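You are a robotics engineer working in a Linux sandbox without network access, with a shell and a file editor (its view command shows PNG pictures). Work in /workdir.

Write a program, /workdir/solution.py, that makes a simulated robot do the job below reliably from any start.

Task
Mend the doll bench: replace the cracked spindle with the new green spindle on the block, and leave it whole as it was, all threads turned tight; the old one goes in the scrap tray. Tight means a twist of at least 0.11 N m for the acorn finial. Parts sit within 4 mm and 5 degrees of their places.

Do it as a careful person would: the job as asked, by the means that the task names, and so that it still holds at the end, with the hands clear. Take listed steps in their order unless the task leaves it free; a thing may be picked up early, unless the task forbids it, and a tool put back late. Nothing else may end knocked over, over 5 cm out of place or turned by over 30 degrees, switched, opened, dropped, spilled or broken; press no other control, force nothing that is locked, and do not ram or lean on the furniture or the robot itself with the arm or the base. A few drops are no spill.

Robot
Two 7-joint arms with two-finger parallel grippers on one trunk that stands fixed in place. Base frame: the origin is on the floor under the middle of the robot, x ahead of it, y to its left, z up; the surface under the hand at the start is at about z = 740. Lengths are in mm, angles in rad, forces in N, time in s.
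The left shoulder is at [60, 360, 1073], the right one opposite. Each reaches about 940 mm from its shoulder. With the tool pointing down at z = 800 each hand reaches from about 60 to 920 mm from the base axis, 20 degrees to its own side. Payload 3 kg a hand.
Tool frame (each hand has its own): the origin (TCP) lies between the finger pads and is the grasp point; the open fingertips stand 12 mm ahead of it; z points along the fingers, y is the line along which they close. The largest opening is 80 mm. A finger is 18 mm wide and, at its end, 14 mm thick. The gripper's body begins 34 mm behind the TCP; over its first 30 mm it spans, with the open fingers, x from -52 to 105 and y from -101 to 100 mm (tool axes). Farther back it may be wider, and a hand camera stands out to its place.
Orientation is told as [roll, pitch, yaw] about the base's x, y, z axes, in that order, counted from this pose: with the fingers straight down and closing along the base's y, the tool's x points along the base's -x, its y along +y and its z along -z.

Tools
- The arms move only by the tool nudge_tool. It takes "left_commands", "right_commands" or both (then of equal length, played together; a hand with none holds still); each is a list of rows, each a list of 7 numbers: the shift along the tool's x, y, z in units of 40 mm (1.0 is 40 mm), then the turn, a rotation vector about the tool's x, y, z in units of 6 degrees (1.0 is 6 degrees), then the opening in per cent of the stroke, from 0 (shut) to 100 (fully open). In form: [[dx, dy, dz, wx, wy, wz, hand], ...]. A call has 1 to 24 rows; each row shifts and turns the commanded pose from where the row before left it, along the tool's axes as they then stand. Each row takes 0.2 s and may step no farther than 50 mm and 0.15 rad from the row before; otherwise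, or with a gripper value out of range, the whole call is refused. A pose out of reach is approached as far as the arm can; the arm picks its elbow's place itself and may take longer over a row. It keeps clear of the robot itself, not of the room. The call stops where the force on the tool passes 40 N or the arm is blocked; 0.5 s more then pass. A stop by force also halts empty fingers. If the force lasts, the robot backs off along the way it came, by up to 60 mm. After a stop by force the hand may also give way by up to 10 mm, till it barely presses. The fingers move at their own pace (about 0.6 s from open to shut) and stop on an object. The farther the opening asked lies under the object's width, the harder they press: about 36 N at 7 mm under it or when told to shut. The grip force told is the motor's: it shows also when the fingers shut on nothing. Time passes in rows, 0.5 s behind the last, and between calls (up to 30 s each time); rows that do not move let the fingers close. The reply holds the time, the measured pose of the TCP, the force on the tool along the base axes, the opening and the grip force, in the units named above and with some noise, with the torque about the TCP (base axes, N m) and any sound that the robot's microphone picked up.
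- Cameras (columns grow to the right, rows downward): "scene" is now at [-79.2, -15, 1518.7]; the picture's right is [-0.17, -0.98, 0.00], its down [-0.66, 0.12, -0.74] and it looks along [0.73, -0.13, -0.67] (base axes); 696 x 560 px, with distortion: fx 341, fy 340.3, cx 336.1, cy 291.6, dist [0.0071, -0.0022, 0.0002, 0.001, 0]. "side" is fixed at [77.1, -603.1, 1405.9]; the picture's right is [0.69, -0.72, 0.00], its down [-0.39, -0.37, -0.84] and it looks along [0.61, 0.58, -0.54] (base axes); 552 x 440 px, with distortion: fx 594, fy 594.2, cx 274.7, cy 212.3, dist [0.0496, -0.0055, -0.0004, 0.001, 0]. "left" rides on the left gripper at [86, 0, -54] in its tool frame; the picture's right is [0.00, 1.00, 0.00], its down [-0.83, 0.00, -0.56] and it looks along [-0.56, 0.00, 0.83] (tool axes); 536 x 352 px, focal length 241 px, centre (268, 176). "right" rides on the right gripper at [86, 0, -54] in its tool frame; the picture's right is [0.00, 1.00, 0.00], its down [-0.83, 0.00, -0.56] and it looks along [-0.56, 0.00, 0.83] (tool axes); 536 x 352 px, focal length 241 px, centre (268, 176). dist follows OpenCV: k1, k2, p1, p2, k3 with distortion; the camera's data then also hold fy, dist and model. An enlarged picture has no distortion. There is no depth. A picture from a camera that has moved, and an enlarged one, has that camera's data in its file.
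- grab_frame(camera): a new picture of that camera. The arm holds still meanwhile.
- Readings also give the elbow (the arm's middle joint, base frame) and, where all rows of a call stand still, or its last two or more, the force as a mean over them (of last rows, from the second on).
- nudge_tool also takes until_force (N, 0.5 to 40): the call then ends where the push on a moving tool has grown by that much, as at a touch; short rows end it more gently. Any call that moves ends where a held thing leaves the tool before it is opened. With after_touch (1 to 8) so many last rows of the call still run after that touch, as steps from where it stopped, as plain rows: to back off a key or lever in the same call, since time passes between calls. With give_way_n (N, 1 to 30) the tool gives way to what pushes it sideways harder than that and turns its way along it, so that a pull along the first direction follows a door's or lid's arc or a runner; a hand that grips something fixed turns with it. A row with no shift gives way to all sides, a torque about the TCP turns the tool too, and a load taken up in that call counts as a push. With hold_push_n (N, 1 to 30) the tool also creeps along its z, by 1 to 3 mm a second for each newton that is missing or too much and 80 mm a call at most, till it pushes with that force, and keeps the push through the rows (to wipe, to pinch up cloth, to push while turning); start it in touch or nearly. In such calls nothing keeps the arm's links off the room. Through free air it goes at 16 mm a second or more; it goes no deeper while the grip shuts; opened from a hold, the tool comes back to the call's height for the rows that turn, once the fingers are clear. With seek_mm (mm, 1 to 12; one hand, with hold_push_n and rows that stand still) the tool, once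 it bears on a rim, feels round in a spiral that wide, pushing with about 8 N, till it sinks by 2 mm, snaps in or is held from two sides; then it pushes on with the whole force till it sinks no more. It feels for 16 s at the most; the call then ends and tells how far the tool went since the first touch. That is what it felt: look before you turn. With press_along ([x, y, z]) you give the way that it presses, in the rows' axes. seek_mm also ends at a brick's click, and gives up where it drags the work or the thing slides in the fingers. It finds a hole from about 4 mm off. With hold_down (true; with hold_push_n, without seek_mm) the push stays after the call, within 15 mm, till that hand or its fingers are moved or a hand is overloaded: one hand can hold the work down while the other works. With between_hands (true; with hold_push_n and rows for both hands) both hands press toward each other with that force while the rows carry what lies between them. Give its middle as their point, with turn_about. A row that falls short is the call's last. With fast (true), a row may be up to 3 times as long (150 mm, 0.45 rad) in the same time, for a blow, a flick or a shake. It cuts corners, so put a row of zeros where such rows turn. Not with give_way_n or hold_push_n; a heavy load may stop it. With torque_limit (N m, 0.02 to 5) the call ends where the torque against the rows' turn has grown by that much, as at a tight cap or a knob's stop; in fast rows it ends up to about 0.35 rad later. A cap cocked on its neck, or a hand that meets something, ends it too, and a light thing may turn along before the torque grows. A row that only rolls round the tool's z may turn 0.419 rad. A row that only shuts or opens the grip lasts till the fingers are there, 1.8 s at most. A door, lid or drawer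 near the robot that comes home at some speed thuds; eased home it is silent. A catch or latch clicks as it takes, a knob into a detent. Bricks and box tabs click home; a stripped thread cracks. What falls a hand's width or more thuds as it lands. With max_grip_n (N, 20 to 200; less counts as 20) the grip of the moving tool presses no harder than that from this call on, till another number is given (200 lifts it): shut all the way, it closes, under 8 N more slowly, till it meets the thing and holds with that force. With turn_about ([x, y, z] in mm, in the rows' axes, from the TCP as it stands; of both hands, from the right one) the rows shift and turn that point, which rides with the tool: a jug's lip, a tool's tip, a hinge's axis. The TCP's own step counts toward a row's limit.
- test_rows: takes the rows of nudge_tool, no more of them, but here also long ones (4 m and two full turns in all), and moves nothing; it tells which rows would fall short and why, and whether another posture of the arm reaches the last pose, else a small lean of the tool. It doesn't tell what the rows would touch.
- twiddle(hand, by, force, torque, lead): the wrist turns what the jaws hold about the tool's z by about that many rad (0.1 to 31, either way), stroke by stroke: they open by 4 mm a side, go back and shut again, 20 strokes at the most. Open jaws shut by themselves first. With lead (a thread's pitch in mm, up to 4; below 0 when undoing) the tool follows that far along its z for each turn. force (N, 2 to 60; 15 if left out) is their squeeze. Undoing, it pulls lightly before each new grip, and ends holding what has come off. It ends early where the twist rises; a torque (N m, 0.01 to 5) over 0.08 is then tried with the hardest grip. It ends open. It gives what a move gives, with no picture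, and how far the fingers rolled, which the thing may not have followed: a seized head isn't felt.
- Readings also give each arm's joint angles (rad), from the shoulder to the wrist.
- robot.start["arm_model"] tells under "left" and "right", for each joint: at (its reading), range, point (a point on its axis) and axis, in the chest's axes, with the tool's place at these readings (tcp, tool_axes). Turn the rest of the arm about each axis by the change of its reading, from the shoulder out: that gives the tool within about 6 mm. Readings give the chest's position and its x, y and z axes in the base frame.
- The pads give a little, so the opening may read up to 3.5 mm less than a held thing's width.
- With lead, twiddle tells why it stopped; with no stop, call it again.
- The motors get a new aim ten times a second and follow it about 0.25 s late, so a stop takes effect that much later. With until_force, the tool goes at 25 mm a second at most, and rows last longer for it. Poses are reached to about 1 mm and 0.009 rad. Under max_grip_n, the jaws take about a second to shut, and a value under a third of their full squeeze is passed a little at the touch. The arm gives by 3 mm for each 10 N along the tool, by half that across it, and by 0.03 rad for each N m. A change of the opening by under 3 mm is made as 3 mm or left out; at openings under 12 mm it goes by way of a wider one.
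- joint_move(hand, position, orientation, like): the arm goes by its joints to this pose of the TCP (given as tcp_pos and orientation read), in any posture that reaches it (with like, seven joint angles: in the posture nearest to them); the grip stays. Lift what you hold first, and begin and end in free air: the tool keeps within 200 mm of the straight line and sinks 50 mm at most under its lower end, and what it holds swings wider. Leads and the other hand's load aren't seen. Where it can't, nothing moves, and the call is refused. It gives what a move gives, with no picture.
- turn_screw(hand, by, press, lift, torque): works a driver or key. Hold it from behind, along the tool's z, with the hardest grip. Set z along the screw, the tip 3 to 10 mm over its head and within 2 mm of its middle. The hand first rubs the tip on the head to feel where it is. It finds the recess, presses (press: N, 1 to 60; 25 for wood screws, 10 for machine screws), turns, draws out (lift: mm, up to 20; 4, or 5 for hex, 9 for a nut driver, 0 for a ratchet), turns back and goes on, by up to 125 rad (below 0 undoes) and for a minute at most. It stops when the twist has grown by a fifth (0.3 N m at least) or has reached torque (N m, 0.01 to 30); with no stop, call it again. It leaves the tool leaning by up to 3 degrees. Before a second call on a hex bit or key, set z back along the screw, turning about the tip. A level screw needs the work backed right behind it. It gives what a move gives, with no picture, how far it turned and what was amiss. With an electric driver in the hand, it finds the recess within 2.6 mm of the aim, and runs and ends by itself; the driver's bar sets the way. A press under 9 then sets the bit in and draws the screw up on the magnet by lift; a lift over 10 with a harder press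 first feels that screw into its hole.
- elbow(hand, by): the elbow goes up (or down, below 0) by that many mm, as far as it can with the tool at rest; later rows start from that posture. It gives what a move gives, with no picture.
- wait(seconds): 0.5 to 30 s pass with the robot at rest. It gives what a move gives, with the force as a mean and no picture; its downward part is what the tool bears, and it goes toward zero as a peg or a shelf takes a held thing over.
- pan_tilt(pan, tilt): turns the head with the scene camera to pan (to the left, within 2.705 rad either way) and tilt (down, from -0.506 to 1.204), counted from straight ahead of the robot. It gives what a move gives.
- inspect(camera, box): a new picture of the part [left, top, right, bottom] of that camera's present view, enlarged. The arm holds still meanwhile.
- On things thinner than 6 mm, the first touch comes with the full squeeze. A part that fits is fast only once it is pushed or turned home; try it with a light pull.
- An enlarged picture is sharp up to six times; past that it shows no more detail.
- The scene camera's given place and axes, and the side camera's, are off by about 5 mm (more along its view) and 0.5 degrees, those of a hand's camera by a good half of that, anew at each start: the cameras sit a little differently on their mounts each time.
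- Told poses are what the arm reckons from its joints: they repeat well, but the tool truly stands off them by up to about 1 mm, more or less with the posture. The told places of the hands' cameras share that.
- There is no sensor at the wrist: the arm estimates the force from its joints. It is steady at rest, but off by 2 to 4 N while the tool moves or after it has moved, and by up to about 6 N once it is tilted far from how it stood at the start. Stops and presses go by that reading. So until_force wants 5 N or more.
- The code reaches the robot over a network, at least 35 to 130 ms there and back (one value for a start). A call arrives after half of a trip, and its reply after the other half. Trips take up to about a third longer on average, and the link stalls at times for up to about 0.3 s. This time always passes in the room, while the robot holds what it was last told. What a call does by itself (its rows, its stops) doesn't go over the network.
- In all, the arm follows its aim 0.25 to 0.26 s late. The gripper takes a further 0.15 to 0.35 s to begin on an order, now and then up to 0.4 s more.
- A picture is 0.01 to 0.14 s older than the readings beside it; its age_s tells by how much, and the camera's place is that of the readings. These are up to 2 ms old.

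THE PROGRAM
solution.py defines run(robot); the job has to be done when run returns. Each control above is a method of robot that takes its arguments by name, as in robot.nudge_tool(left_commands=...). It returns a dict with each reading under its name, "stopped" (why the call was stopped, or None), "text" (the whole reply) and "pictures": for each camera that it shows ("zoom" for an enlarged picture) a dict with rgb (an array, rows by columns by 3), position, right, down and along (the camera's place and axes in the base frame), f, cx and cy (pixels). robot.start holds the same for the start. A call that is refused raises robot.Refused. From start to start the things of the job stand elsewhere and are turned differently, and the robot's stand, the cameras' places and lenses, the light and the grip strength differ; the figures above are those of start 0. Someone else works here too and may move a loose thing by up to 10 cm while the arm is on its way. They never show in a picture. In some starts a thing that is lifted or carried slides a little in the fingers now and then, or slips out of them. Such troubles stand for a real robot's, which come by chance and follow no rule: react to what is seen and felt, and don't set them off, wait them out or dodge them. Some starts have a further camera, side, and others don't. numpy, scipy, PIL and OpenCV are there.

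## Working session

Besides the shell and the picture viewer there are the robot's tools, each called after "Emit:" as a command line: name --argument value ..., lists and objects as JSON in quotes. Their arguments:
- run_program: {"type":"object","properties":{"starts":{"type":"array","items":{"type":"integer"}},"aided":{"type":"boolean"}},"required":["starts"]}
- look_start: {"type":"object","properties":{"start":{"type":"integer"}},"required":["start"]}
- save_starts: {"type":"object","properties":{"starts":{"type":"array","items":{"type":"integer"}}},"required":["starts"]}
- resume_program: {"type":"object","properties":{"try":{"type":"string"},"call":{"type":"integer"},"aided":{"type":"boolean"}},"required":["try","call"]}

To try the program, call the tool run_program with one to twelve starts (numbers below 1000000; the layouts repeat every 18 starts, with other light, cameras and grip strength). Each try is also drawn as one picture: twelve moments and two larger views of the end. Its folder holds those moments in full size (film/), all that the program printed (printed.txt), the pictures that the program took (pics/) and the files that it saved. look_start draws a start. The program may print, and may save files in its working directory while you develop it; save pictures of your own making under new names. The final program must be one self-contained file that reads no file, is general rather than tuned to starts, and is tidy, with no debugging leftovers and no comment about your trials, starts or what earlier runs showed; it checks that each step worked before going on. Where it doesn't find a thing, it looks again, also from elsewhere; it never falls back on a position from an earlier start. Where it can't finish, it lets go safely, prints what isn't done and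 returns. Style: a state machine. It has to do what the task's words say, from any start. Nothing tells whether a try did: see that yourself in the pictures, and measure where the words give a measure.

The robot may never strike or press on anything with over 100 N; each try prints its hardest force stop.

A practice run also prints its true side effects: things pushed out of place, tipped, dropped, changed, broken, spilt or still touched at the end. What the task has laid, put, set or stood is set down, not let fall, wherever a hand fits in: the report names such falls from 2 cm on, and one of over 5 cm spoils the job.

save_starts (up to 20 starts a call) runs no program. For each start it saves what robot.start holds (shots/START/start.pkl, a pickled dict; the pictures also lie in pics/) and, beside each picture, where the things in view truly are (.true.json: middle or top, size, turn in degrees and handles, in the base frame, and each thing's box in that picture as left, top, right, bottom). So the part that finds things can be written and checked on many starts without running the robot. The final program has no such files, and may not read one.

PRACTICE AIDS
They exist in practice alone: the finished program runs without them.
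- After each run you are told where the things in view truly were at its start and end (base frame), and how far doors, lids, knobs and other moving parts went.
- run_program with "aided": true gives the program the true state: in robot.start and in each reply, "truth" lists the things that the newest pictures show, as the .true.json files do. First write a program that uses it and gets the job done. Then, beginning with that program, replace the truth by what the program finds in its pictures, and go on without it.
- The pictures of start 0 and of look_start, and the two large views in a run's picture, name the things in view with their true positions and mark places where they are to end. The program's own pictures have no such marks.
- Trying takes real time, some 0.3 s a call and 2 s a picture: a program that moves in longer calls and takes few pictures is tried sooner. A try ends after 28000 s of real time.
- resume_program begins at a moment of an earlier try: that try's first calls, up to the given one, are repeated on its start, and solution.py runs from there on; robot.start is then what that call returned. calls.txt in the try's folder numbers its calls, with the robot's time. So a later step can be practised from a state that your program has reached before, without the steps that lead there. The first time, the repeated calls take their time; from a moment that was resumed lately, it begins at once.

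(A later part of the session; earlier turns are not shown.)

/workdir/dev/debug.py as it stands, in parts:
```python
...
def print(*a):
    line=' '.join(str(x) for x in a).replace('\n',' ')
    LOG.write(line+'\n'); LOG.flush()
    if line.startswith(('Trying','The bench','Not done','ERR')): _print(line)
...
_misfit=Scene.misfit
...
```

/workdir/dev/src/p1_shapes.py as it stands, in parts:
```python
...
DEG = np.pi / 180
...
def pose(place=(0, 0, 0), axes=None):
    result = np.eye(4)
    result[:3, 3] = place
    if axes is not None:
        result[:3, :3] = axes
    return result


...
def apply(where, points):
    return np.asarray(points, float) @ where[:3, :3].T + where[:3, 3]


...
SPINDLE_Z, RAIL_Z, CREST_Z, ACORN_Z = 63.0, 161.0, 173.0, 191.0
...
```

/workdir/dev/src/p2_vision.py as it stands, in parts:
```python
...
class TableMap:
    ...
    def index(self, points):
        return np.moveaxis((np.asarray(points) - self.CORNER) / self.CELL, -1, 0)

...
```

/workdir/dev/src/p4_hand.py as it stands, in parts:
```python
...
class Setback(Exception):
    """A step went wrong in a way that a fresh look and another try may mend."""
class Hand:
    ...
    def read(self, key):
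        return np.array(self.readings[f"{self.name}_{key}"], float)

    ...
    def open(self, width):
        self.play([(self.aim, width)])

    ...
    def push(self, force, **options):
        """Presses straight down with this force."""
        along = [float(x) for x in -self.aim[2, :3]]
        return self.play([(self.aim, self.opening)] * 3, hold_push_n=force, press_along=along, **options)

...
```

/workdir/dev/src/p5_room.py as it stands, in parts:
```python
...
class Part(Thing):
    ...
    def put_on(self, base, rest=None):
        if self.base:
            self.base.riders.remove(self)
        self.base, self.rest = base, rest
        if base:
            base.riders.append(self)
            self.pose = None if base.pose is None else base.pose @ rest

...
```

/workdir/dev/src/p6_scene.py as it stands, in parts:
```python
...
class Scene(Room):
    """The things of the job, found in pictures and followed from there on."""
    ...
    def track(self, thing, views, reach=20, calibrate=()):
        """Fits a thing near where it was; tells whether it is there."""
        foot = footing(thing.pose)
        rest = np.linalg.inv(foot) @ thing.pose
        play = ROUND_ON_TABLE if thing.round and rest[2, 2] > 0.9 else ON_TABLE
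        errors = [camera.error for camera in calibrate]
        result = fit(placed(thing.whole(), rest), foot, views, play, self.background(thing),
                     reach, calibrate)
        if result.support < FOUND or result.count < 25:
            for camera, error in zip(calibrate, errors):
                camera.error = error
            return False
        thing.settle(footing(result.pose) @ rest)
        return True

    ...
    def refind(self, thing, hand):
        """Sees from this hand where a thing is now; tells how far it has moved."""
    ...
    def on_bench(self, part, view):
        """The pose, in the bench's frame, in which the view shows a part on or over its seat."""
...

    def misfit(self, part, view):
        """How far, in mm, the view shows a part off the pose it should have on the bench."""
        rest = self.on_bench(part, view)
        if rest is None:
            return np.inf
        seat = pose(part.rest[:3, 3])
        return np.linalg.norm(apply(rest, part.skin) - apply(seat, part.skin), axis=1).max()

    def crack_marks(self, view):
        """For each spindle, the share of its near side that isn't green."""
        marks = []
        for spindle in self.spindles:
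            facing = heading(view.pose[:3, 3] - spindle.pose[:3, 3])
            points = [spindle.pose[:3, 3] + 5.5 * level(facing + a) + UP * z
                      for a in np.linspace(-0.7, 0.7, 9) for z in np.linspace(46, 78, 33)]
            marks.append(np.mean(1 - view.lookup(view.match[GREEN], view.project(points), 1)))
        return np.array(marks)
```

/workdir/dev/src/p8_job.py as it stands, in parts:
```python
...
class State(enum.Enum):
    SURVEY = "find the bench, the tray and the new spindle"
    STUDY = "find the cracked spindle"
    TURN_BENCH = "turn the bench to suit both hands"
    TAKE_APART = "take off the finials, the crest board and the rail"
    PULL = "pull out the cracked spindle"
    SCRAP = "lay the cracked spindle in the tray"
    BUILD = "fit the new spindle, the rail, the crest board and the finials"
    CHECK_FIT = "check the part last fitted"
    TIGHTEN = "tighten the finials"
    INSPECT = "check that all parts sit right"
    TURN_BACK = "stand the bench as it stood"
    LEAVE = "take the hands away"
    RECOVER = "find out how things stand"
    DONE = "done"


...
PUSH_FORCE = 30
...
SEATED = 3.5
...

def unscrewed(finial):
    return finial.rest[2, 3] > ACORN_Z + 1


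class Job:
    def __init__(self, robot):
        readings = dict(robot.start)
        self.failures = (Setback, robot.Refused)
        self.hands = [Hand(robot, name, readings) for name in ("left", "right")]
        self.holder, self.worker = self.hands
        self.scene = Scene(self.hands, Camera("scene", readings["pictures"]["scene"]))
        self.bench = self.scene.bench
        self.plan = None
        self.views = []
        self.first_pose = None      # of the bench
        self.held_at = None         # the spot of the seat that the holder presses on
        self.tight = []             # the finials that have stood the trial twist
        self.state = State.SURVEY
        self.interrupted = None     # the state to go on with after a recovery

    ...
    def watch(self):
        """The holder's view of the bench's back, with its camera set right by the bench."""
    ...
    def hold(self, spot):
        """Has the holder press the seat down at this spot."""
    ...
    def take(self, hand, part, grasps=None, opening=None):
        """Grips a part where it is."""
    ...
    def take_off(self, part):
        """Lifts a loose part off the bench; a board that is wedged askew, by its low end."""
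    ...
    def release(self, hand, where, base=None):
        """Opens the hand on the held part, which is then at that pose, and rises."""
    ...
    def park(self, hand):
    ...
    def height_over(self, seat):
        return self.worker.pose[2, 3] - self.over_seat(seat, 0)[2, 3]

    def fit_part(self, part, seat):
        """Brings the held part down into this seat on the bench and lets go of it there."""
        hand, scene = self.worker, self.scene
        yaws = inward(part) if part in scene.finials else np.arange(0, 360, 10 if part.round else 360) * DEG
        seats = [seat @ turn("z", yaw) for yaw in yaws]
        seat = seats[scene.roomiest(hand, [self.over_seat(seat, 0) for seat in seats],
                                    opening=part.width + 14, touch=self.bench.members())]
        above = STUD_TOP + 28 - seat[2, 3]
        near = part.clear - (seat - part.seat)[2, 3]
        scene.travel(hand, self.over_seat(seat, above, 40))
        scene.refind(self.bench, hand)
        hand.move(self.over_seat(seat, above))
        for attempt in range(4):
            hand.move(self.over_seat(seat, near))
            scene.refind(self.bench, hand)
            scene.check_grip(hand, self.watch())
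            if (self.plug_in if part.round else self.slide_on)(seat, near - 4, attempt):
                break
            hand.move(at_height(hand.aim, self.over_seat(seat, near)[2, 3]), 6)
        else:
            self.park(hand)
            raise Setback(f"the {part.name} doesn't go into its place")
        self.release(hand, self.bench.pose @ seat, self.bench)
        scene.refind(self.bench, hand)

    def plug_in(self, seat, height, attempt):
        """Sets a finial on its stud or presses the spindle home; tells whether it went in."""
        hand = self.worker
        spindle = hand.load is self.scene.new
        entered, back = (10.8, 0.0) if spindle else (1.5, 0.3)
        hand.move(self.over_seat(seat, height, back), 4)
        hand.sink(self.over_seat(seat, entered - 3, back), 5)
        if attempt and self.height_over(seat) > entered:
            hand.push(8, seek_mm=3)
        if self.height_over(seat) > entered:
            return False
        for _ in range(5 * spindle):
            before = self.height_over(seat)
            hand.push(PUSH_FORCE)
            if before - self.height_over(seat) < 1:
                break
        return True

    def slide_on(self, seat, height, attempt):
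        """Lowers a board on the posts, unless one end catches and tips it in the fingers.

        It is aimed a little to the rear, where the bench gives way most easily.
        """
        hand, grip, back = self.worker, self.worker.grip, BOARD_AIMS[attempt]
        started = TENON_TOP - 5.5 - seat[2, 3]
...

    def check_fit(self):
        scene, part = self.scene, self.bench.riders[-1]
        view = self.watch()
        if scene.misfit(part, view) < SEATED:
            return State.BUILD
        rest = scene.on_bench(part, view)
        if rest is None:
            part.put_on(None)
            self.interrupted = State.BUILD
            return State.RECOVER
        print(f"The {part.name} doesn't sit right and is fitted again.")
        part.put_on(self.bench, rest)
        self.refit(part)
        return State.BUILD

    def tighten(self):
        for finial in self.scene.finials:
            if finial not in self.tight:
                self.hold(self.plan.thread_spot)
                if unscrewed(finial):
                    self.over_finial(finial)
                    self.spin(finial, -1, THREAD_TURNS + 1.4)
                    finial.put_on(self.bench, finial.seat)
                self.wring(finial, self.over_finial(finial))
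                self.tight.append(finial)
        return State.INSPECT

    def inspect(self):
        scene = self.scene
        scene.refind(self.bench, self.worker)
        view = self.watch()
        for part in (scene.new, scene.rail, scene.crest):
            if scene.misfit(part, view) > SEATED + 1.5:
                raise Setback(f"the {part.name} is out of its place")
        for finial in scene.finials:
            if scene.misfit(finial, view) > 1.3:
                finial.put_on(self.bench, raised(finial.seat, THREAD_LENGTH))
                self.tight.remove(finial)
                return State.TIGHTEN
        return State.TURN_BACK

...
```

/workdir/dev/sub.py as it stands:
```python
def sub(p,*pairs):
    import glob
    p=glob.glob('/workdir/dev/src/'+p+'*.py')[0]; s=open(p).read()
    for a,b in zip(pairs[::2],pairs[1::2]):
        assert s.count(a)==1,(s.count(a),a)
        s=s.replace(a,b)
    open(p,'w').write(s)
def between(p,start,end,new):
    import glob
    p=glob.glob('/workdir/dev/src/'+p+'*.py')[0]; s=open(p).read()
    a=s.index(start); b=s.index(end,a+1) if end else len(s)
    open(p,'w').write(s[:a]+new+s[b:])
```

```bash
cd /workdir; cat dev/src/p2_vision.py dev/src/p3_arms.py
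```

```text
# -------------------------------------------------------------------------------- vision

Fit = namedtuple("Fit", "pose support count")
ON_TABLE = (60, 60, 0, 0, 0, 0.8)       # how far a fit may shift and turn, in the shape's axes
ROUND_ON_TABLE = (60, 60, 0, 0, 0, 0)
CAMERA_PLAY = (3, 3, 4, 0.006, 0.006, 0.006)
WORKTOP = block((480, 900), (-550, 450), (TABLE_Z - 1, TABLE_Z), PLAIN)
BALL_CORNERS = np.array([c for c in itertools.product((-1, 0, 1), repeat=3) if any(c)], float)
BALL_CORNERS *= 1.15 / np.linalg.norm(BALL_CORNERS, axis=1, keepdims=True)


def ramp(value, low, high):
    return np.clip((value - low) / (high - low), 0, 1).astype(np.float32)


def sample(image, pixels):
    """The image's values at these (x, y) places, 0 outside it."""
    return ndimage.map_coordinates(image, [pixels[..., 1], pixels[..., 0]], order=1)


def told_pose(picture):
    axes = np.column_stack([picture[key] for key in ("right", "down", "along")])
    return pose(picture["position"], axes)


class Camera:
    """A camera, with what is known of how it sits differently from the way it is told."""

    def __init__(self, name, picture, carrier=np.eye(4)):
        self.name = name
        self.mount = np.linalg.inv(carrier) @ told_pose(picture)
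        self.focal, self.centre = picture["f"], np.array([picture["cx"], picture["cy"]])
        self.size = np.array(picture["rgb"].shape[1::-1])
        self.error = np.zeros(6)

    def box(self, points, carrier=np.eye(4)):
        """The part of the picture that shows these points."""
        local = apply(np.linalg.inv(carrier @ self.mount), points)
        pixels = np.clip(local[:, :2] / local[:, 2:] * self.focal + self.centre, 0, self.size - 1)
        return [int(x) for x in (*pixels.min(0), *pixels.max(0))]


class View:
    """A picture, sorted by colours, with the depth at which the robot's own parts cover it."""

    def __init__(self, camera, picture, fingers, balls):
        self.camera = camera
        self.told = told_pose(picture)
        self.focal = picture["f"]
        self.centre = np.array([picture["cx"], picture["cy"]]) - 0.5
        rgb = picture["rgb"].astype(np.float32)
        self.size = np.array(rgb.shape[1::-1])
        self.cover = np.where(self.draw(fingers)[0] > 0, 0, np.inf)
        for middle, radius in balls:
            depth = apply(np.linalg.inv(self.pose), middle)[2] - radius
            inside = self.draw([Solid(middle + radius * BALL_CORNERS, HIDDEN)])[0] > 0
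            self.cover[inside] = np.minimum(self.cover[inside], depth)
        self.cover = ndimage.minimum_filter(self.cover, 5)
        self.masked = self.cover < np.inf

        r, g, b = cv2.split(cv2.GaussianBlur(rgb, (0, 0), 0.6))
        self.tint = {GREEN: g - r, YELLOW: (r + g) / 2 - b, GREY: b - r, PALE: r - b}
        r, g, b = np.log(r + 8), np.log(g + 8), np.log(b + 8)
        green = ramp(g - np.maximum(r, b), 0.1, 0.26)
        yellow = np.minimum(ramp(np.minimum(r, g) - b, 0.6, 0.9), ramp(r - g, -0.15, -0.05))
        warmth = cv2.GaussianBlur(r - b, (0, 0), 1.0)
        dull = (green + yellow < 0.3) & ~self.masked
        table = dull & (self.draw([WORKTOP])[0] > 0)
        table |= np.sum(table) < 500
        warmth -= np.percentile(warmth[table], 70, method="nearest")
        light = g - np.median(g[table & (abs(warmth) < 0.06)])
        grey = ramp(-warmth, 0.1, 0.26) * ramp(-light, -0.25, -0.05) * (1 - green)
        pale = ramp(warmth, 0.05, 0.17) * (1 - green) * (1 - yellow)
        self.match = {GREEN: green, YELLOW: yellow, GREY: grey, PALE: pale}
        self.wood = dull & (abs(warmth) + 0.2 * np.maximum(light, 0) < 0.13)

    @property
    def pose(self):
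        return self.told @ nudged(self.camera.error)

    def pixels(self, local):
        return local[..., :2] / np.maximum(local[..., 2:], 1.0) * self.focal + self.centre

    def project(self, points):
        return self.pixels(apply(np.linalg.inv(self.pose), points))

    def lookup(self, image, pixels, outside):
        x, y = np.moveaxis(np.rint(pixels).astype(int), -1, 0)
        inside = (x >= 0) & (y >= 0) & (x < self.size[0]) & (y < self.size[1])
        return np.where(inside, image[y * inside, x * inside], outside)

    def draw(self, solids):
        """An image of the solids' colours, the highest on top, and their rims in camera axes."""
        inverse = np.linalg.inv(self.pose)
        labels = np.zeros(self.size[::-1], np.uint8)
        rims = [None] * len(solids)
        for i in np.argsort([solid.corners[:, 2].max() for solid in solids], kind="stable"):
            local = apply(inverse, solids[i].corners)
            ahead, behind = local[local[:, 2] >= 10], local[local[:, 2] < 10]
            if len(ahead) < 3:
                continue
            share = (ahead[:, None, 2:] - 10) / (ahead[:, None, 2:] - behind[:, 2:])
            cuts = ahead[:, None] + share * (behind - ahead[:, None])
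            local = np.vstack([ahead, cuts.reshape(-1, 3)])
            pixels = self.pixels(local).astype(np.float32)
            hull = cv2.convexHull(pixels, returnPoints=False)[:, 0]
            cv2.fillConvexPoly(labels, np.rint(pixels[hull] * 8).astype(np.int32),
                               solids[i].colour, shift=3)
            rims[i] = local[hull]
        return labels, rims

    def taken_by(self, solids):
        """The pixels on or next to these solids."""
        return ndimage.maximum_filter(self.draw(solids)[0], 5) > 0

    def outline(self, solids, others):
        """Points on the colour edges that the solids should show, with normals and colours."""
        labels, rims = self.draw(solids + others)
        shown = [(rim, solid.colour) for rim, solid in zip(rims, solids)
                 if rim is not None and solid.colour != HIDDEN]
        if not shown:
            return np.zeros((0, 3)), np.zeros((0, 2)), np.zeros(0, int)
        starts = np.vstack([rim for rim, _ in shown])
        ends = np.vstack([np.roll(rim, -1, 0) for rim, _ in shown])
        colours = np.concatenate([np.full(len(rim), colour) for rim, colour in shown])
        steps = self.pixels(ends) - self.pixels(starts)
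        lengths = np.linalg.norm(steps, axis=1) + 1e-9
        total = np.cumsum(lengths)
        along = np.arange(0.5, total[-1], np.clip(total[-1] / 400, 1.5, 4))
        edge = np.searchsorted(total, along)
        share = (1 - (total[edge] - along) / lengths[edge])[:, None]
        near, far = (1 - share) / starts[edge, 2:], share / ends[edge, 2:]
        points = (starts[edge] * near + ends[edge] * far) / (near + far)
        normals = steps[edge, ::-1] * (1, -1) / lengths[edge, None]
        colours = colours[edge]
        pixels = self.pixels(points)
        inner = self.lookup(labels, pixels - 1.2 * normals, HIDDEN)
        outer = self.lookup(labels, pixels + 2.2 * normals, HIDDEN)
        plain = colours == PLAIN
        keep = (inner == colours) & (outer != colours) & (outer != HIDDEN)
        keep &= ~plain | (outer == GREEN) | (outer == YELLOW)
        keep &= points[:, 2] < self.lookup(self.cover, pixels, 0)
        normals[plain] *= -1
        return points[keep], normals[keep], np.where(plain, outer, colours)[keep]

    def edges(self, pixels, normals, colours, reach):
        """How far along each normal the picture's edge lies, and how clear it is (0 to 1)."""
        offsets = np.arange(-reach - 3, reach + 3.1, 0.5)
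        lines = pixels[:, None] + normals[:, None] * offsets[:, None]
        match, tint = np.zeros((2,) + lines.shape[:2])
        for colour in np.unique(colours):
            rows = colours == colour
            match[rows] = sample(self.match[colour], lines[rows])
            tint[rows] = sample(self.tint[colour], lines[rows])
        smooth = ndimage.uniform_filter1d(match, 3, axis=1)
        drop = smooth[:, 3:-9] - smooth[:, 9:-3]
        best = np.argmax(drop * (1 - 0.4 * abs(offsets[6:-6]) / reach), axis=1)
        rows = np.arange(len(best))
        window = best[:, None] + np.arange(2, 11)
        slope = np.maximum(-np.gradient(tint, axis=1)[rows[:, None], window], 1e-6) ** 2
        return (slope * offsets[window]).sum(1) / slope.sum(1), ramp(drop[rows, best], 0.2, 0.6)


def fit(shape, start, views, play, others=(), reach=12, calibrate=()):
    """Moves the shape, and the cameras to calibrate, till its outline lies on the pictures'."""
    play = np.concatenate([play] + [CAMERA_PLAY] * len(calibrate)) + 1e-9
    state = np.concatenate([np.zeros(6)] + [camera.error for camera in calibrate])
    reaches = [r for r in (30, 20, 12, 8, 5) if r <= reach] + [3, 3, 3]
    for reach in reaches:
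        where = start @ nudged(state[:6])
        slopes, misses, weights = [], [], []
        for view in views:
            points, normals, colours = view.outline(placed(shape, where), list(others))
            miss, weight = view.edges(view.pixels(points), normals, colours, reach)
            pull = np.column_stack([normals, -(normals * points[:, :2]).sum(1) / points[:, 2]])
            pull *= view.focal / points[:, 2:]
            to_shape = np.linalg.inv(where) @ view.pose
            own_pull = pull @ to_shape[:3, :3].T
            slope = np.zeros((len(points), len(state)))
            slope[:, :6] = np.hstack([own_pull, np.cross(apply(to_shape, points), own_pull)])
            if view.camera in calibrate:
                first = 6 + 6 * calibrate.index(view.camera)
                slope[:, first:first + 6] = -np.hstack([pull, np.cross(points, pull)])
            slopes.append(slope)
            misses.append(miss)
            weights.append(weight)
        slope, miss, weight = np.vstack(slopes) * play, np.hstack(misses), np.hstack(weights)
        left = miss
        for scale in (0.6, 0.4, 0.25, 0.2):
            weighed = slope.T * weight / (1 + (left / (scale * reach)) ** 2) / 2
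            step = np.linalg.solve(weighed @ slope + np.eye(len(state)), weighed @ miss - state / play)
            left = miss - slope @ step
        state += step * play
        for i, camera in enumerate(calibrate):
            camera.error = state[6 + 6 * i:12 + 6 * i].copy()
    agree = weight * (abs(left) < 1.5)
    leverage = np.column_stack([np.ones(len(left)), abs(slope[:, :6][:, play[:6] > 10])])
    support = np.min(agree @ leverage / (leverage.sum(0) + 1e-9))
    return Fit(start @ nudged(state[:6]), float(support), len(left))


def candidates(shape, rest, views, spots, others, count):
    """The likeliest poses of a shape that rests like this over one of these table spots."""
    solids = [solid for solid in placed(shape, rest) if solid.colour < PLAIN]
    random = np.random.default_rng(0)
    core, colours = [], []
    for solid in solids:
        number = int(np.clip(np.ptp(solid.corners, axis=0).max() / 8, 2, 20))
        core.append(random.dirichlet(np.full(len(solid.corners), 2 / len(solid.corners)), number)
                    @ solid.corners)
        colours += [solid.colour] * number
    core, colours = np.vstack(core), np.array(colours)
    corners = np.vstack([solid.corners for solid in solids])
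    low, high = corners.min(0) - 16, corners.max(0) + 16
    shares = [(x, y, 0.5) for x in np.linspace(0, 1, 5) for y in np.linspace(0, 1, 5)
              if {x, y} & {0, 1}]
    halo = low + np.array(shares) * (high - low)
    anchor = core[np.argmin(np.linalg.norm(core[:, :2], axis=1))]

    maps = []
    for view in views:
        unseen = view.taken_by(others) | view.masked
        match = {c: ndimage.maximum_filter(view.match[c], 3) for c in set(colours)}
        match[0] = np.maximum.reduce(list(match.values()))
        maps.append({c: np.where(unseen, np.nan, image) for c, image in match.items()})

    def shows(points, colour):
        values = np.array([view.lookup(match[colour], view.project(points), np.nan)
                           for view, match in zip(views, maps)])
        axes = (0,) + tuple(range(2, values.ndim))
        return np.nansum(values, axes) / (np.isfinite(values).sum(axes) + 0.1 * values[0, 0].size)

    spots = np.column_stack([spots, np.full(len(spots), TABLE_Z)])
    spots = spots[shows(spots + anchor * UP, 0) > 0.45]
    if not len(spots):
        return []
    size = np.ptp(corners[:, :2], axis=0).max()
    yaws = np.arange(0, 360, 6 if size > 50 else 360) * DEG
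    scores = np.zeros((len(spots), len(yaws)))
    for k, yaw in enumerate(yaws):
        for colour in set(colours):
            points = apply(turn("z", yaw), core[colours == colour])
            scores[:, k] += shows(spots[:, None] + points, colour) / len(set(colours))
        scores[:, k] -= 0.7 * shows(spots[:, None] + apply(turn("z", yaw), halo), 0)
    found = []
    while len(found) < count and scores.max() > 0.2:
        i, k = np.unravel_index(scores.argmax(), scores.shape)
        found.append(pose(spots[i]) @ turn("z", yaws[k]) @ rest)
        close = np.linalg.norm(spots - spots[i], axis=1) < 25
        scores[np.ix_(close, abs(wrapped(yaws - yaws[k])) < 0.5)] = 0
    return found


def find(shape, rests, views, spots, others=(), count=4):
    """The best fit of a shape that rests on the table in one of the given ways."""
    best = Fit(None, 0.0, 0)
    for rest in rests:
        resting = placed(shape, rest)
        for guess in candidates(shape, rest, views, spots, list(others), count):
            result = fit(resting, guess @ np.linalg.inv(rest), views, ON_TABLE, others, reach=8)
            if result.count >= 15 and result.support > best.support:
                best = result._replace(pose=result.pose @ rest)
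    return best


class TableMap:
    """Where the table is bare, and how far any point is from the unknown things on it."""

    CELL = 10.0
    CORNER = np.array([250.0, -850.0, TABLE_Z])
    SHAPE = (100, 170, 40)
    STEEPEST, TALLEST = 2.7, 280.0      # of what is taken to rise behind the bare table

    def __init__(self, views, known):
        cells = np.stack([*np.indices(self.SHAPE[:2]), np.zeros(self.SHAPE[:2])], -1)
        cells = cells * self.CELL + self.CORNER
        seen, bare, covered = np.zeros((3,) + self.SHAPE[:2])
        for view in views:
            pixels = view.project(cells)
            taken = view.taken_by(known)
            open_to_view = view.lookup(~taken & ~view.masked, pixels, False)
            seen += open_to_view
            bare += open_to_view & view.lookup(view.wood, pixels, False)
            covered += view.lookup(taken, pixels, False)
        top = np.where(seen > 0, bare > 0.4 * seen, covered > 0)
        blobs, count = ndimage.label(~top)
        top |= (np.bincount(blobs.ravel(), minlength=count + 1) < 10)[blobs]
        blobs, _ = ndimage.label(ndimage.binary_opening(top, np.ones((3, 3))))
        self.top = blobs == 1 + np.bincount(blobs.ravel(), minlength=2)[1:].argmax()
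        self.spots = cells[self.top][:, :2]
        self.shore = ndimage.distance_transform_edt(self.top) * self.CELL

        rows = np.arange(self.SHAPE[0])[:, None]
        front = np.median(self.top.argmax(0)[self.top.any(0)])
        last_bare = np.maximum.accumulate(np.where(self.top, rows, front + 3), axis=0)
        self.heights = np.clip((rows - last_bare) * self.CELL * self.STEEPEST, 0, self.TALLEST)
        empty = np.arange(self.SHAPE[2]) * self.CELL >= self.heights[..., None]
        self.distances = (ndimage.distance_transform_edt(empty) - 0.5) * self.CELL

    def index(self, points):
        return np.moveaxis((np.asarray(points) - self.CORNER) / self.CELL, -1, 0)

    def inland(self, points):
        """How far these points lie within the bare table."""
        return ndimage.map_coordinates(self.shore, self.index(points)[:2], order=1)

    def distance(self, points):
        return ndimage.map_coordinates(self.distances, self.index(points), order=1, mode="nearest")


# ---------------------------------------------------------------------------------- arms

HAND_BALLS = np.array(      # x, y, z and radius, in the tool frame
    [(0, y, z, 23) for y in np.linspace(-81, 81, 7) for z in (-55, -90)]
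    + [(-35, 0, -64, 23), (88, 0, -65, 22), (58, 0, -85, 15), (35, 0, -100, 15),
       (0, 0, -135, 52), (0, 0, -165, 70), (0, 0, -215, 52), (0, 0, -265, 52)], float)
STRETCHED = (0.6, 0.15)     # the least that elbow and wrist are kept bent


def tool_pose(place, yaw, tilt=0.0):
    """Fingers down; at yaw 0 the camera looks along x. A tilt lifts the camera's side."""
    return pose(place) @ turn("z", yaw) @ turn("y", np.pi + tilt)


def yaw_of(tool):
    return heading(tool[:3, 1]) - np.pi / 2


def tilt_of(tool):
    return float(np.arctan2(-tool[:3, 2] @ level(yaw_of(tool)), -tool[2, 2]))


def raised(where, height):
    return pose(UP * height) @ where


def at_height(where, z):
    return raised(where, z - where[2, 3])


def finger_balls(width):
    return np.array([(0, side * (width / 2 + y), z, radius) for side in (-1, 1)
                     for y, z, radius in ((7, 4, 8), (10, -10, 10), (15, -24, 12))])


class Arm:
    """One arm's kinematics, and balls that stand for its body."""

    def __init__(self, model, chest):
        self.at, self.limits = np.array(model["at"]), np.array(model["range"])
        self.points = apply(chest, model["point"])
        self.axes = np.array(model["axis"]) @ chest[:3, :3].T
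        self.axes /= np.linalg.norm(self.axes, axis=1, keepdims=True)
        self.tool = chest @ pose(model["tcp"], np.array(model["tool_axes"]).T)
        self.shoulder = self.points[0]
        self.sign = np.sign(self.axes[0, 2])

    def middle_yaw(self, place):
        """The yaw of a hand over this place whose last joint is in the middle of its range."""
        return heading(place - self.shoulder) - self.sign * self.limits[6].mean()

    def unwound_yaw(self, tool):
        middle = self.middle_yaw(tool[:3, 3])
        return middle + wrapped(yaw_of(tool) - middle)

    def chain(self, joints):
        """For each row of joint angles: the joints' points and axes, and the tool's pose."""
        moved = np.tile(np.eye(4), (len(joints), 1, 1))
        points, axes = np.zeros((2, len(joints), 7, 3))
        for i, (point, axis) in enumerate(zip(self.points, self.axes)):
            points[:, i] = moved[:, :3, :3] @ point + moved[:, :3, 3]
            axes[:, i] = moved[:, :3, :3] @ axis
            step = np.tile(np.eye(4), (len(joints), 1, 1))
            step[:, :3, :3] = Rotation.from_rotvec(np.outer(joints[:, i] - self.at[i], axis)).as_matrix()
            step[:, :3, 3] = point - step[:, :3, :3] @ point
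            moved = moved @ step
        return points, axes, moved @ self.tool

    def solve(self, goals):
        """Elbow-up joint angles for the goals, and how far these stay from their limits."""
        joints = np.tile([0, 0.3, 0, 1.8, 0, 0.8, 0], (len(goals), 1))
        joints[:, 0] = [self.sign * heading(goal[:3, 3] - self.shoulder) for goal in goals]
        joints[:, 6] = [joints[i, 0] - self.sign * yaw_of(goal) for i, goal in enumerate(goals)]
        for _ in range(14):
            points, axes, tools = self.chain(joints)
            turning = Rotation.from_matrix(goals[:, :3, :3] @ tools[:, :3, :3].transpose(0, 2, 1))
            error = np.hstack([(goals - tools)[:, :3, 3] / 400, turning.as_rotvec()])
            rates = np.concatenate([np.cross(axes, tools[:, None, :3, 3] - points) / 400, axes], 2)
            rates[:, 2] = 0
            step = np.linalg.solve(rates @ rates.transpose(0, 2, 1) + 1e-3 * np.eye(7),
                                   rates @ error[..., None])[..., 0]
            joints += step * np.minimum(1, 0.5 / (abs(step).max(1, keepdims=True) + 1e-9))
        middle = self.limits[6].mean()
        joints[:, 6] = middle + wrapped(joints[:, 6] - middle)
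        slack = np.minimum(joints - self.limits[:, 0], self.limits[:, 1] - joints)
        slack[:, [3, 5]] = np.minimum(slack[:, [3, 5]], joints[:, [3, 5]] - STRETCHED)
        return joints, np.where(np.linalg.norm(error, axis=1) < 0.005, slack.min(1), -1.0)

    def balls(self, joints, tools, extra):
        """Middles and radii of the forearm's and hand's balls, and of extra ones on the tool."""
        points, axes, _ = self.chain(joints)
        elbow, wrist, across = points[:, 3], points[:, 5], axes[:, 5]
        forearm = [(0, 0, 58), (0, 78, 58), (0, -78, 58), (0.25, 70, 50), (0.25, -70, 50),
                   (0.5, 0, 80), (0.75, 0, 75), (1, 0, 90)]
        middles = [wrist + share * (elbow - wrist) + aside * across for share, aside, _ in forearm]
        hand = np.vstack([HAND_BALLS, extra])
        on_tool = hand[:, :3] @ tools[:, :3, :3].transpose(0, 2, 1) + tools[:, None, :3, 3]
        return (np.concatenate([np.stack(middles, 1), on_tool], 1),
                np.concatenate([[radius for *_, radius in forearm], hand[:, 3]]))

    def between(self, start, goal, step, angle_step):
        """Poses after the start up to the goal, turning the way the last joint allows.

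        A hand that tilts far turns while it is upright, so its wrist is never stretched.
        """
        first, last = (np.array([self.unwound_yaw(end), tilt_of(end)]) for end in (start, goal))
        via = first
        if abs(last[1] - first[1]) > 35 * DEG:
            via = (last[0], first[1]) if abs(first[1]) < abs(last[1]) else (first[0], last[1])
        turned = np.cumsum([0, *np.linalg.norm(np.diff([first, via, last], axis=0), axis=1) + 1e-9])
        count = int(max(np.linalg.norm((goal - start)[:3, 3]) / step, turned[2] / angle_step)) + 1
        return [tool_pose(start[:3, 3] + share * (goal - start)[:3, 3],
                          *(np.interp(share * turned[2], turned, angles)
                            for angles in zip(first, via, last)))
                for share in np.arange(1, count) / count] + [goal]
```

```bash
cd /workdir; cat dev/build.py dev/debug.py; cat dev/sum.sh dev/lg.sh; ls runs | tail -20
```

```text
"""build.py [final] [stop=state] [resume=run:call] [exp=file]"""
import sys,glob,base64
src=''.join(open(f).read() for f in sorted(glob.glob('/workdir/dev/src/p*.py')))
a=dict((x.split('=')+[''])[:2] for x in sys.argv[1:])
if 'final' not in a:
    src+='\nSTOP_AT=%r\nRESUME=None\nEXPERIMENT=None\n'%a.get('stop')
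    src+='MAXREC=%s\n'%a.get('rec',99)
    if 'resume' in a:
        run,n=a['resume'].split(':'); src+='RESUME=(%d,%r)\n'%(int(n),base64.b64encode(open(f'/workdir/runs/{run}/s{int(n):04d}.bin','rb').read()).decode())
    src+=open('/workdir/dev/debug.py').read()
    if 'exp' in a: src+=open(a['exp']).read()
open('/workdir/solution.py','w').write(src)
compile(src,'solution.py','exec')


# ---- development wrapper
import pickle, time, traceback, base64, zlib
LOG=open('log.txt','w')
_print=print
def print(*a):
    line=' '.join(str(x) for x in a).replace('\n',' ')
    LOG.write(line+'\n'); LOG.flush()
    if line.startswith(('Trying','The bench','Not done','ERR')): _print(line)
np.set_printoptions(suppress=True,precision=2,linewidth=200)
DBG={'n':0,'truth':{}, 'pics':0}
def truth_bench():
    th=DBG.get('last') or []
    s=[t for t in th if t['name']=='doll bench seat']
    if not s: return None
    s=s[0]; T=pose(s['centre'])@turn('z',s['yaw']*DEG)@pose((0,32.5,-101))
    A=[(0,-32.5)];B=[s['centre'][:2]]
    for t in th:
        if 'centre' not in t or t is s: continue
        l=apply(np.linalg.inv(T),t['centre'])
        if abs(l[1])<3 and 110<l[2]<216 and t['tilt']<2:
            xs=np.array([-88,-51,-17,0,17,51,88]); x=xs[np.argmin(abs(xs-l[0]))]
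            if abs(x-l[0])<2.5 and ('spindle' not in t['name'] or 'rail' in t['name'] or abs(l[2]-117)<2): A.append((x,0));B.append(t['centre'][:2])
    A=np.array(A,float);B=np.array(B,float); a=A-A.mean(0); b=B-B.mean(0)
    num=(a[:,0]*b[:,1]-a[:,1]*b[:,0]).sum()+57.3**2*np.sin(s['yaw']*DEG); den=(a*b).sum()+57.3**2*np.cos(s['yaw']*DEG)
    R=turn('z',np.arctan2(num,den))
    return pose((*(B.mean(0)-R[:2,:2]@A.mean(0)),740))@R
def short(t): return f"{t['name'][:12]} {[int(x) for x in t['centre']]} {t['yaw']:.0f}/{t['tilt']}".replace(', ',',')
_call=Hand.call
def call(self,control,/,**k):
    r=_call(self,control,**k); DBG['n']+=1
    if r.get('truth') and control in('grab_frame','inspect'): DBG['last']=r['truth']
    if control not in('grab_frame','inspect'):
        L=self.readings;h=self.name
        extra=[l[:260] for l in r['text'].split('\n') if not l.startswith(('left_','right_','chest','head','time_s','right joints','left joints','stopped'))]
        rows=k.get(h+'_commands',[])
        print(f"  {DBG['n']} {control[:5]} {h[0]} t{L['time_s']:.0f} n{len(rows)} {L[h+'_tcp_pos']} e{np.round((self.pose-self.aim)[:3,3],1).tolist()} y{yaw_of(self.pose)/DEG:.1f} t{tilt_of(self.pose)/DEG:.1f} F{L[h+'_wrist_force']} Tz{L[h+'_wrist_torque'][2]} w{L[h+'_gripper_width']} g{L[h+'_finger_force']} q{np.round(L[h+'_joint angles'],2).tolist()} {r['stopped'] or ''} {extra or ''}".replace(', ',','))
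    return r
Hand.call=call
_view=Scene.view_of
def view_of(self,camera,picture,hand):
    v=_view(self,camera,picture,hand); DBG['pics']+=1
    rec=dict(picture=dict(picture,rgb=cv2.imencode('.png',picture['rgb'])[1]),hand=hand and hand.name,truth=DBG.get('last'),error=v.camera.error.copy(),
        fingers=hand and (hand.width,hand.pose),balls=[b for o in self.hands if o is not hand for b in zip(*o.balls_now())],
        loads=[(h.load and self.things.index(h.load),h.grip,None,h.pose) for h in self.hands],
        things=[(t.name,t.pose,getattr(t,'base',None) and self.things.index(t.base),getattr(t,'rest',None)) for t in self.things])
    pickle.dump(rec,open(f"v{DBG['n']:04d}.pkl",'wb'))
    print(f"  {DBG['n']} view {hand and hand.name}")
    for t in self.things:
        if t.pose is None or not DBG.get('last') or not self.map: continue
        h=next((h for h in self.hands if h.load is t),None)
        P=h.pose@h.grip if h else t.pose
        c=apply(P,(0,-32.5,101) if t is self.bench else (28,0,12) if t is self.stand else (t.boxes[:,0].min(0)+t.boxes[:,1].max(0))/2)
        key={'bench':'seat','tray':'scrap tray','block':'block','rail':'rail','crest board':'crest','finial':'acorn','cracked spindle':'cracked'}.get(t.name)
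        if t is self.new: key='green spindle'
        if key is None: continue
        ts=[x for x in DBG['last'] if 'centre' in x and key in x['name']]
        if len(ts)<{'acorn':2,'green spindle':4}.get(key,1): continue
        x=min(ts,key=lambda x:np.linalg.norm(c-x['centre'])); d=np.linalg.norm(c-x['centre'])
        if d>7 and DBG.get(('odd',id(t)))!=x['centre']: DBG['odd',id(t)]=x['centre']; print(f"    ODD {t.name} held={bool(h)} believed {c.round()} truth {short(x)}")
    return v
Scene.view_of=view_of
_fit=fit
def fit(shape,start,views,play,others=(),reach=12,calibrate=()):
    r=_fit(shape,start,views,play,others,reach,calibrate); DBG['fit']=r; return r
_track=Scene.track
def track(self,thing,views,*a,**k):
    before=thing.pose; ok=_track(self,thing,views,*a,**k); r=DBG['fit']
    d=np.linalg.inv(before)@thing.pose
    msg=f"    track {thing.name} ok={ok} s{r.support:.2f} n{r.count} at {thing.pose[:3,3]} moved {d[:3,3]} {heading(d[:3,0])/DEG:.2f}"
    if thing is self.bench:
        T=truth_bench()
        if T is not None: e=np.linalg.inv(T)@thing.pose; msg+=f" ERR {e[:2,3]} {heading(e[:3,0])/DEG:.2f}"
    elif DBG.get('last'):
        c=apply(thing.pose,(thing.boxes[:,0].min(0)+thing.boxes[:,1].max(0))/2)
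        t=min((t for t in DBG['last'] if 'centre' in t),key=lambda t:np.linalg.norm(c-t['centre']),default=None)
        if t: msg+=f" ERR {c-t['centre']} {short(t)}"
    print(msg); return ok
Scene.track=track
_grip=Scene.check_grip
def check_grip(self,hand,view):
    part=hand.load; g=hand.grip; _grip(self,hand,view); r=DBG['fit']; d=np.linalg.inv(hand.pose)@r.pose
    msg=f"    grip {part.name} {view.camera.name} s{r.support:.2f} n{r.count} shift {d[:3,3]} pitch {d[0,2]/DEG:.1f} foot {(d@g-g)[:3,3]} used={g is not hand.grip}"
    if DBG.get('last'):
        c=apply(hand.pose@hand.grip,(part.boxes[:,0].min(0)+part.boxes[:,1].max(0))/2)
        t=min((t for t in DBG['last'] if 'centre' in t),key=lambda t:np.linalg.norm(c-t['centre']),default=None)
        if t: msg+=f" ERR {hand.pose[:3,:3].T@(c-t['centre'])} tilt {t['tilt']}"
    print(msg)
Scene.check_grip=check_grip
_misfit=Scene.misfit
def misfit(self,part,view):
    x=_misfit(self,part,view); r=DBG['fit']; off=np.linalg.inv(part.pose)@r.pose
    print(f"    misfit {part.name} {x:.1f} {off[:3,3]} {off[2,0]/DEG:.1f} s{r.support:.2f} n{r.count}"); return x
Scene.misfit=misfit
_search=Scene.search
def search(self,thing,*a,**k):
    ok=_search(self,thing,*a,**k); print(f"    search {thing.name} ok={ok} s{DBG.get('found')} {thing.pose[:3,3] if ok else ''}"); return ok
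Scene.search=search
_find=find
def find(*a,**k):
    r=_find(*a,**k); DBG['found']=round(r.support,2); return r
def dump(job):
    r=job.hands[0].robot; v=job.views; job.views=[]; rd=job.hands[0].readings
    for h in job.hands: h.robot=None; h.readings=None
    fl=job.failures; job.failures=None
    def plain(o):
        if isinstance(o,(Job,Hand,Arm,Camera,Thing,Room,TableMap,Planner)):
            if id(o) in memo: return ('ref',memo[id(o)])
            memo[id(o)]=len(memo); n=memo[id(o)]
            return ('obj',n,type(o).__name__,{k:plain(x) for k,x in o.__dict__.items() if k not in('distances','shape','boxes','skin')})
        if isinstance(o,State): return ('state',o.name)
        if isinstance(o,list): return ('list',[plain(x) for x in o])
        return ('val',o)
    memo={}
    data=plain(job)
    for h in job.hands: h.robot=r; h.readings=rd
    job.views=v; job.failures=fl
    return zlib.compress(pickle.dumps(data))
def load(blob,robot):
    memo={}
    def build(d):
        if d[0]=='ref': return memo[d[1]]
        if d[0]=='state': return State[{'CHECK':'LEAVE'}.get(d[1],d[1])]
        if d[0]=='list': return [build(x) for x in d[1]]
        if d[0]=='val': return d[1]
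        o=object.__new__(globals()[d[2]]); memo[d[1]]=o
        for k,x in d[3].items(): setattr(o,k,build(x))
        if isinstance(o,Thing):
            o.shape={'bench':FRAME,'tray':TRAY,'block':STAND,'rail':RAIL,'crest board':CREST,'finial':ACORN}.get(o.name,SPINDLE); o.boxes,o.skin=bounds(o.shape),skin(o.shape)
        if isinstance(o,TableMap):
            o.distances=(ndimage.distance_transform_edt(np.arange(o.SHAPE[2])*o.CELL>=o.heights[...,None])-0.5)*o.CELL
        return o
    job=build(pickle.loads(zlib.decompress(blob)))
    rd=dict(robot.start) if robot else {}
    for h in job.hands: h.robot=robot; h.readings=rd
    job.failures=(Setback,robot.Refused) if robot else (Setback,)
    job.__dict__.setdefault('tight',[]); job.__dict__.setdefault('interrupted',None)
    for t in job.scene.things: t.__dict__.setdefault('base',None); t.__dict__.setdefault('rest',None)
    for t in job.scene.spindles: t.grip_z,t.width=PULL_GRIP_Z,10.8
    return job
def wrap(name):
    f=getattr(Job,name)
    def g(self):
        print(f"== {name} after call {DBG['n']} t={self.worker.readings['time_s']} cpu={time.process_time():.0f}")
        open(f"s{DBG['n']:04d}.bin",'wb').write(dump(self))
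        DBG[name]=DBG.get(name,0)+1
        if name==STOP_AT or DBG.get('recover',0)>MAXREC: raise KeyboardInterrupt
        return f(self)
    setattr(Job,name,g)
for st in State:
    if st is not State.DONE: wrap(st.name.lower())
def run(robot):
    try:
        if RESUME:
            job=load(base64.b64decode(RESUME[1]),robot); DBG['n']=RESUME[0]
            for h in job.hands: h.aim=h.pose; h.__dict__.setdefault('hardest',36.0)
        else: job=Job(robot)
        if EXPERIMENT: EXPERIMENT(job)
        else: job.run()
    except KeyboardInterrupt: pass
    except Exception:
        print('ERR',traceback.format_exc()[-900:])
#!/bin/bash
# sum.sh prefix : key lines of each run
for d in /workdir/runs/$1_*; do echo "--- $(basename $d) $(grep '^==' $d/log.txt | tail -1 | sed 's/after call //') grip $(grep -oE ' g[0-9]+' $d/log.txt | tr -d ' g' | sort -n | tail -1) pulls $(awk '/^== /{p=($2=="pull")} p&&/ wait /' $d/log.txt | wc -l) misfits $(grep misfit $d/log.txt | sed -E 's/ +misfit [a-z ]*//; s/ .*//' | tr '\n' ' ')"
awk '/^  [0-9]+ /{n=$1} /ODD|Trying|ERR T|Letting|Not done|ok=False|sound|heard/{print n":"$0}' $d/log.txt | sed -E 's/ +/ /g; s/([0-9]\.[0-9])[0-9]+/\1/g; s/ q\[[^]]*\]//; s/Trying to [^:]*:/!!/; s/ at \[.*//' | cut -c1-${W:-140} | head -${N:-8}; done
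#!/bin/bash
# lg.sh run from to : compact log between call numbers
awk -v a=$2 -v b=$3 '/^  [0-9]+ /{n=$1} n>=a&&n<=b' /workdir/runs/$1/log.txt | sed -E 's/ q\[[^]]*\]//; s/ +/ /g; s/\[ /[/g; s/ nudge//; s/ view (left|right|None)$/ V/; s/ ok=True//; s/ at \[[^]]*\]//' | cut -c1-${W:-170}
021_start13
022_start13
023_start13
024_start13
025_start13
026_start13
027_start1008
027_start1009
027_start1010
027_start1011
028_start1011
029_start1011
030_start1011
031_start1011
032_start1011
033_start1011
034_start1011
035_start1011
036_start1011
037_start1011
```

```bash
cd /workdir; cat dev/sub.py; cat > /tmp/e1.py <<'EOF'
exec(open('/workdir/dev/sub.py').read())
sub('p8','''    CHECK_FIT = "check the part last fitted"
''','''    CHECK_FIT = "check the part last fitted"
    REFIT = "take back a part that doesn't sit right"
''',
'''        self.tight = []             # the finials that have stood the trial twist
''','''        self.fitted = None          # the part last put on the bench
        self.tight = []             # the finials that have stood the trial twist
''',
'''        if self.height_over(seat) > entered:
            return False
        for _ in range(5 * spindle):
            before = self.height_over(seat)
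            hand.push(PUSH_FORCE)
            if before - self.height_over(seat) < 1:
                break
        return True
''','''        if self.height_over(seat) > entered:
            return False
        if spindle:
            self.press_home(PUSH_FORCE)
        return True

    def press_home(self, force):
        """Pushes the spindle till it sinks no more; if it slides in the jaws, the palm takes over."""
        hand = self.worker
        for _ in range(5):
            before = hand.pose[2, 3]
            hand.push(force)
            if before - hand.pose[2, 3] < 1:
                break
''',
'''        self.release(hand, self.bench.pose @ seat, self.bench)
        scene.refind(self.bench, hand)
''','''        self.fitted = part
        self.release(hand, self.bench.pose @ seat, self.bench)
''')
between('p8','    def check_fit(self):','    def tighten(self):','''    def check_fit(self):
        scene, part = self.scene, self.fitted
        scene.refind(self.bench, self.worker)
        rest = scene.on_bench(part, self.watch())
        if misfit(part, rest) < SEATED:
            return State.BUILD
        part.put_on(None if rest is None else self.bench, rest)
        self.state = State.REFIT
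        raise Setback(f"the {part.name} isn't in its place")

    def refit(self):
        hand, part = self.worker, self.fitted
        if part is self.scene.new and part.base is self.bench:
            self.take(hand, part)
            self.press_home(PUSH_FORCE + 6)
            self.release(hand, self.bench.pose @ part.seat, self.bench)
            return State.CHECK_FIT
        if part.base is self.bench:
            self.hold(self.plan.thread_spot)
            self.take_off(part)
        if hand.load:
            self.park(hand)
        return State.BUILD

''')
sub('p8','scene.misfit(part, view) > SEATED + 1.5','misfit(part, scene.on_bench(part, view)) > SEATED + 1.5',
'scene.misfit(finial, view) > 1.3','misfit(finial, scene.on_bench(finial, view)) > 1.3',
'''def unscrewed(finial):
    return finial.rest[2, 3] > ACORN_Z + 1
''','''def unscrewed(finial):
    return finial.rest[2, 3] > ACORN_Z + 1


def misfit(part, rest):
    """How far, in mm, a part that is seen in this pose on the bench is off the one it should have."""
    if rest is None:
        return np.inf
    return np.linalg.norm(apply(rest, part.skin) - (part.skin + part.rest[:3, 3]), axis=1).max()
''')
between('p6','    def misfit(self, part, view):','    def crack_marks','')
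sub('p6','result.count < 25','result.count < 15')
EOF
python3 /tmp/e1.py; python3 - <<'EOF'
import re
p='/workdir/dev/debug.py'; s=open(p).read()
a=s.index('_misfit=Scene.misfit'); b=s.index('_search=Scene.search')
s=s[:a]+'''_misfit=misfit
def misfit(part,rest):
    x=_misfit(part,rest)
    print(f"    misfit {part.name} {x:.1f} "+('' if rest is None else f"{(rest-part.rest)[:3,3]} {rest[2,0]/DEG:.1f}")); return x
'''+s[b:]
s=s.replace("job.__dict__.setdefault('tight',[]);","job.__dict__.setdefault('tight',[]); job.__dict__.setdefault('fitted',None);")
open(p,'w').write(s)
EOF
python3 dev/build.py resume=034_start1011:201 rec=2; grep '^==' runs/034_start1011/log.txt
```

```text
def sub(p,*pairs):
    import glob
    p=glob.glob('/workdir/dev/src/'+p+'*.py')[0]; s=open(p).read()
    for a,b in zip(pairs[::2],pairs[1::2]):
        assert s.count(a)==1,(s.count(a),a)
        s=s.replace(a,b)
    open(p,'w').write(s)
def between(p,start,end,new):
    import glob
    p=glob.glob('/workdir/dev/src/'+p+'*.py')[0]; s=open(p).read()
    a=s.index(start); b=s.index(end,a+1) if end else len(s)
    open(p,'w').write(s[:a]+new+s[b:])
== scrap after call 162 t=349.7 cpu=0
== build after call 176 t=376.8 cpu=1
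== build after call 201 t=413.7 cpu=2
== recover after call 227 t=448.3 cpu=2
== recover after call 246 t=476.4 cpu=13
== recover after call 263 t=503.0 cpu=24
```

Emit:
resume_program --try "runs/034_start1011" --call 201 --aided true

```text
start 1011: the program ran to its end; ended at 806 s after 198 calls; force stops 0; side effects: none; picture: runs/038_start1011/film.png
truly, at the start (base frame, mm): doll bench seat middle [677.0, -32.0, 841.0], turned -133.0 degrees; green spindle middle [736.0, -17.0, 857.0], turned -133.0 degrees; green spindle middle [712.0, -42.0, 857.0], turned -133.0 degrees; green spindle middle [682.0, -189.0, 806.0], turned -95.0 degrees; green spindle middle [665.0, -91.0, 857.0], turned -133.0 degrees; spindle rail middle [700.0, -55.0, 907.0], turned -133.0 degrees; yellow crest board middle [700.0, -54.0, 933.0], turned -133.0 degrees; acorn finial middle [761.0, 9.0, 946.0], turned -133.0 degrees; acorn finial middle [640.0, -118.0, 946.0], turned -133.0 degrees; cracked spindle middle [689.0, -67.0, 857.0], turned -133.0 degrees; doll scrap top [691.0, 202.0, 744.0], turned -129.0 degrees; block middle [680.0, -217.0, 752.0], turned -95.0 degrees
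truly, at the end (base frame, mm): doll bench seat middle [677.0, -33.0, 841.0], turned -134.0 degrees; green spindle middle [736.0, -18.0, 857.0], turned -134.0 degrees; green spindle middle [712.0, -43.0, 857.0], turned -134.0 degrees; green spindle middle [688.0, -67.0, 857.0], turned -116.0 degrees; green spindle middle [665.0, -92.0, 857.0], turned -134.0 degrees; spindle rail middle [700.0, -55.0, 907.0], turned -134.0 degrees; yellow crest board middle [700.0, -55.0, 933.0], turned -134.0 degrees; acorn finial middle [761.0, 8.0, 946.0], turned -55.0 degrees; acorn finial middle [639.0, -119.0, 946.0], turned 172.0 degrees; cracked spindle middle [689.0, 202.0, 750.0], turned -43.0 degrees; doll scrap top [692.0, 203.0, 744.0], turned -129.0 degrees
The bench is mended.
```

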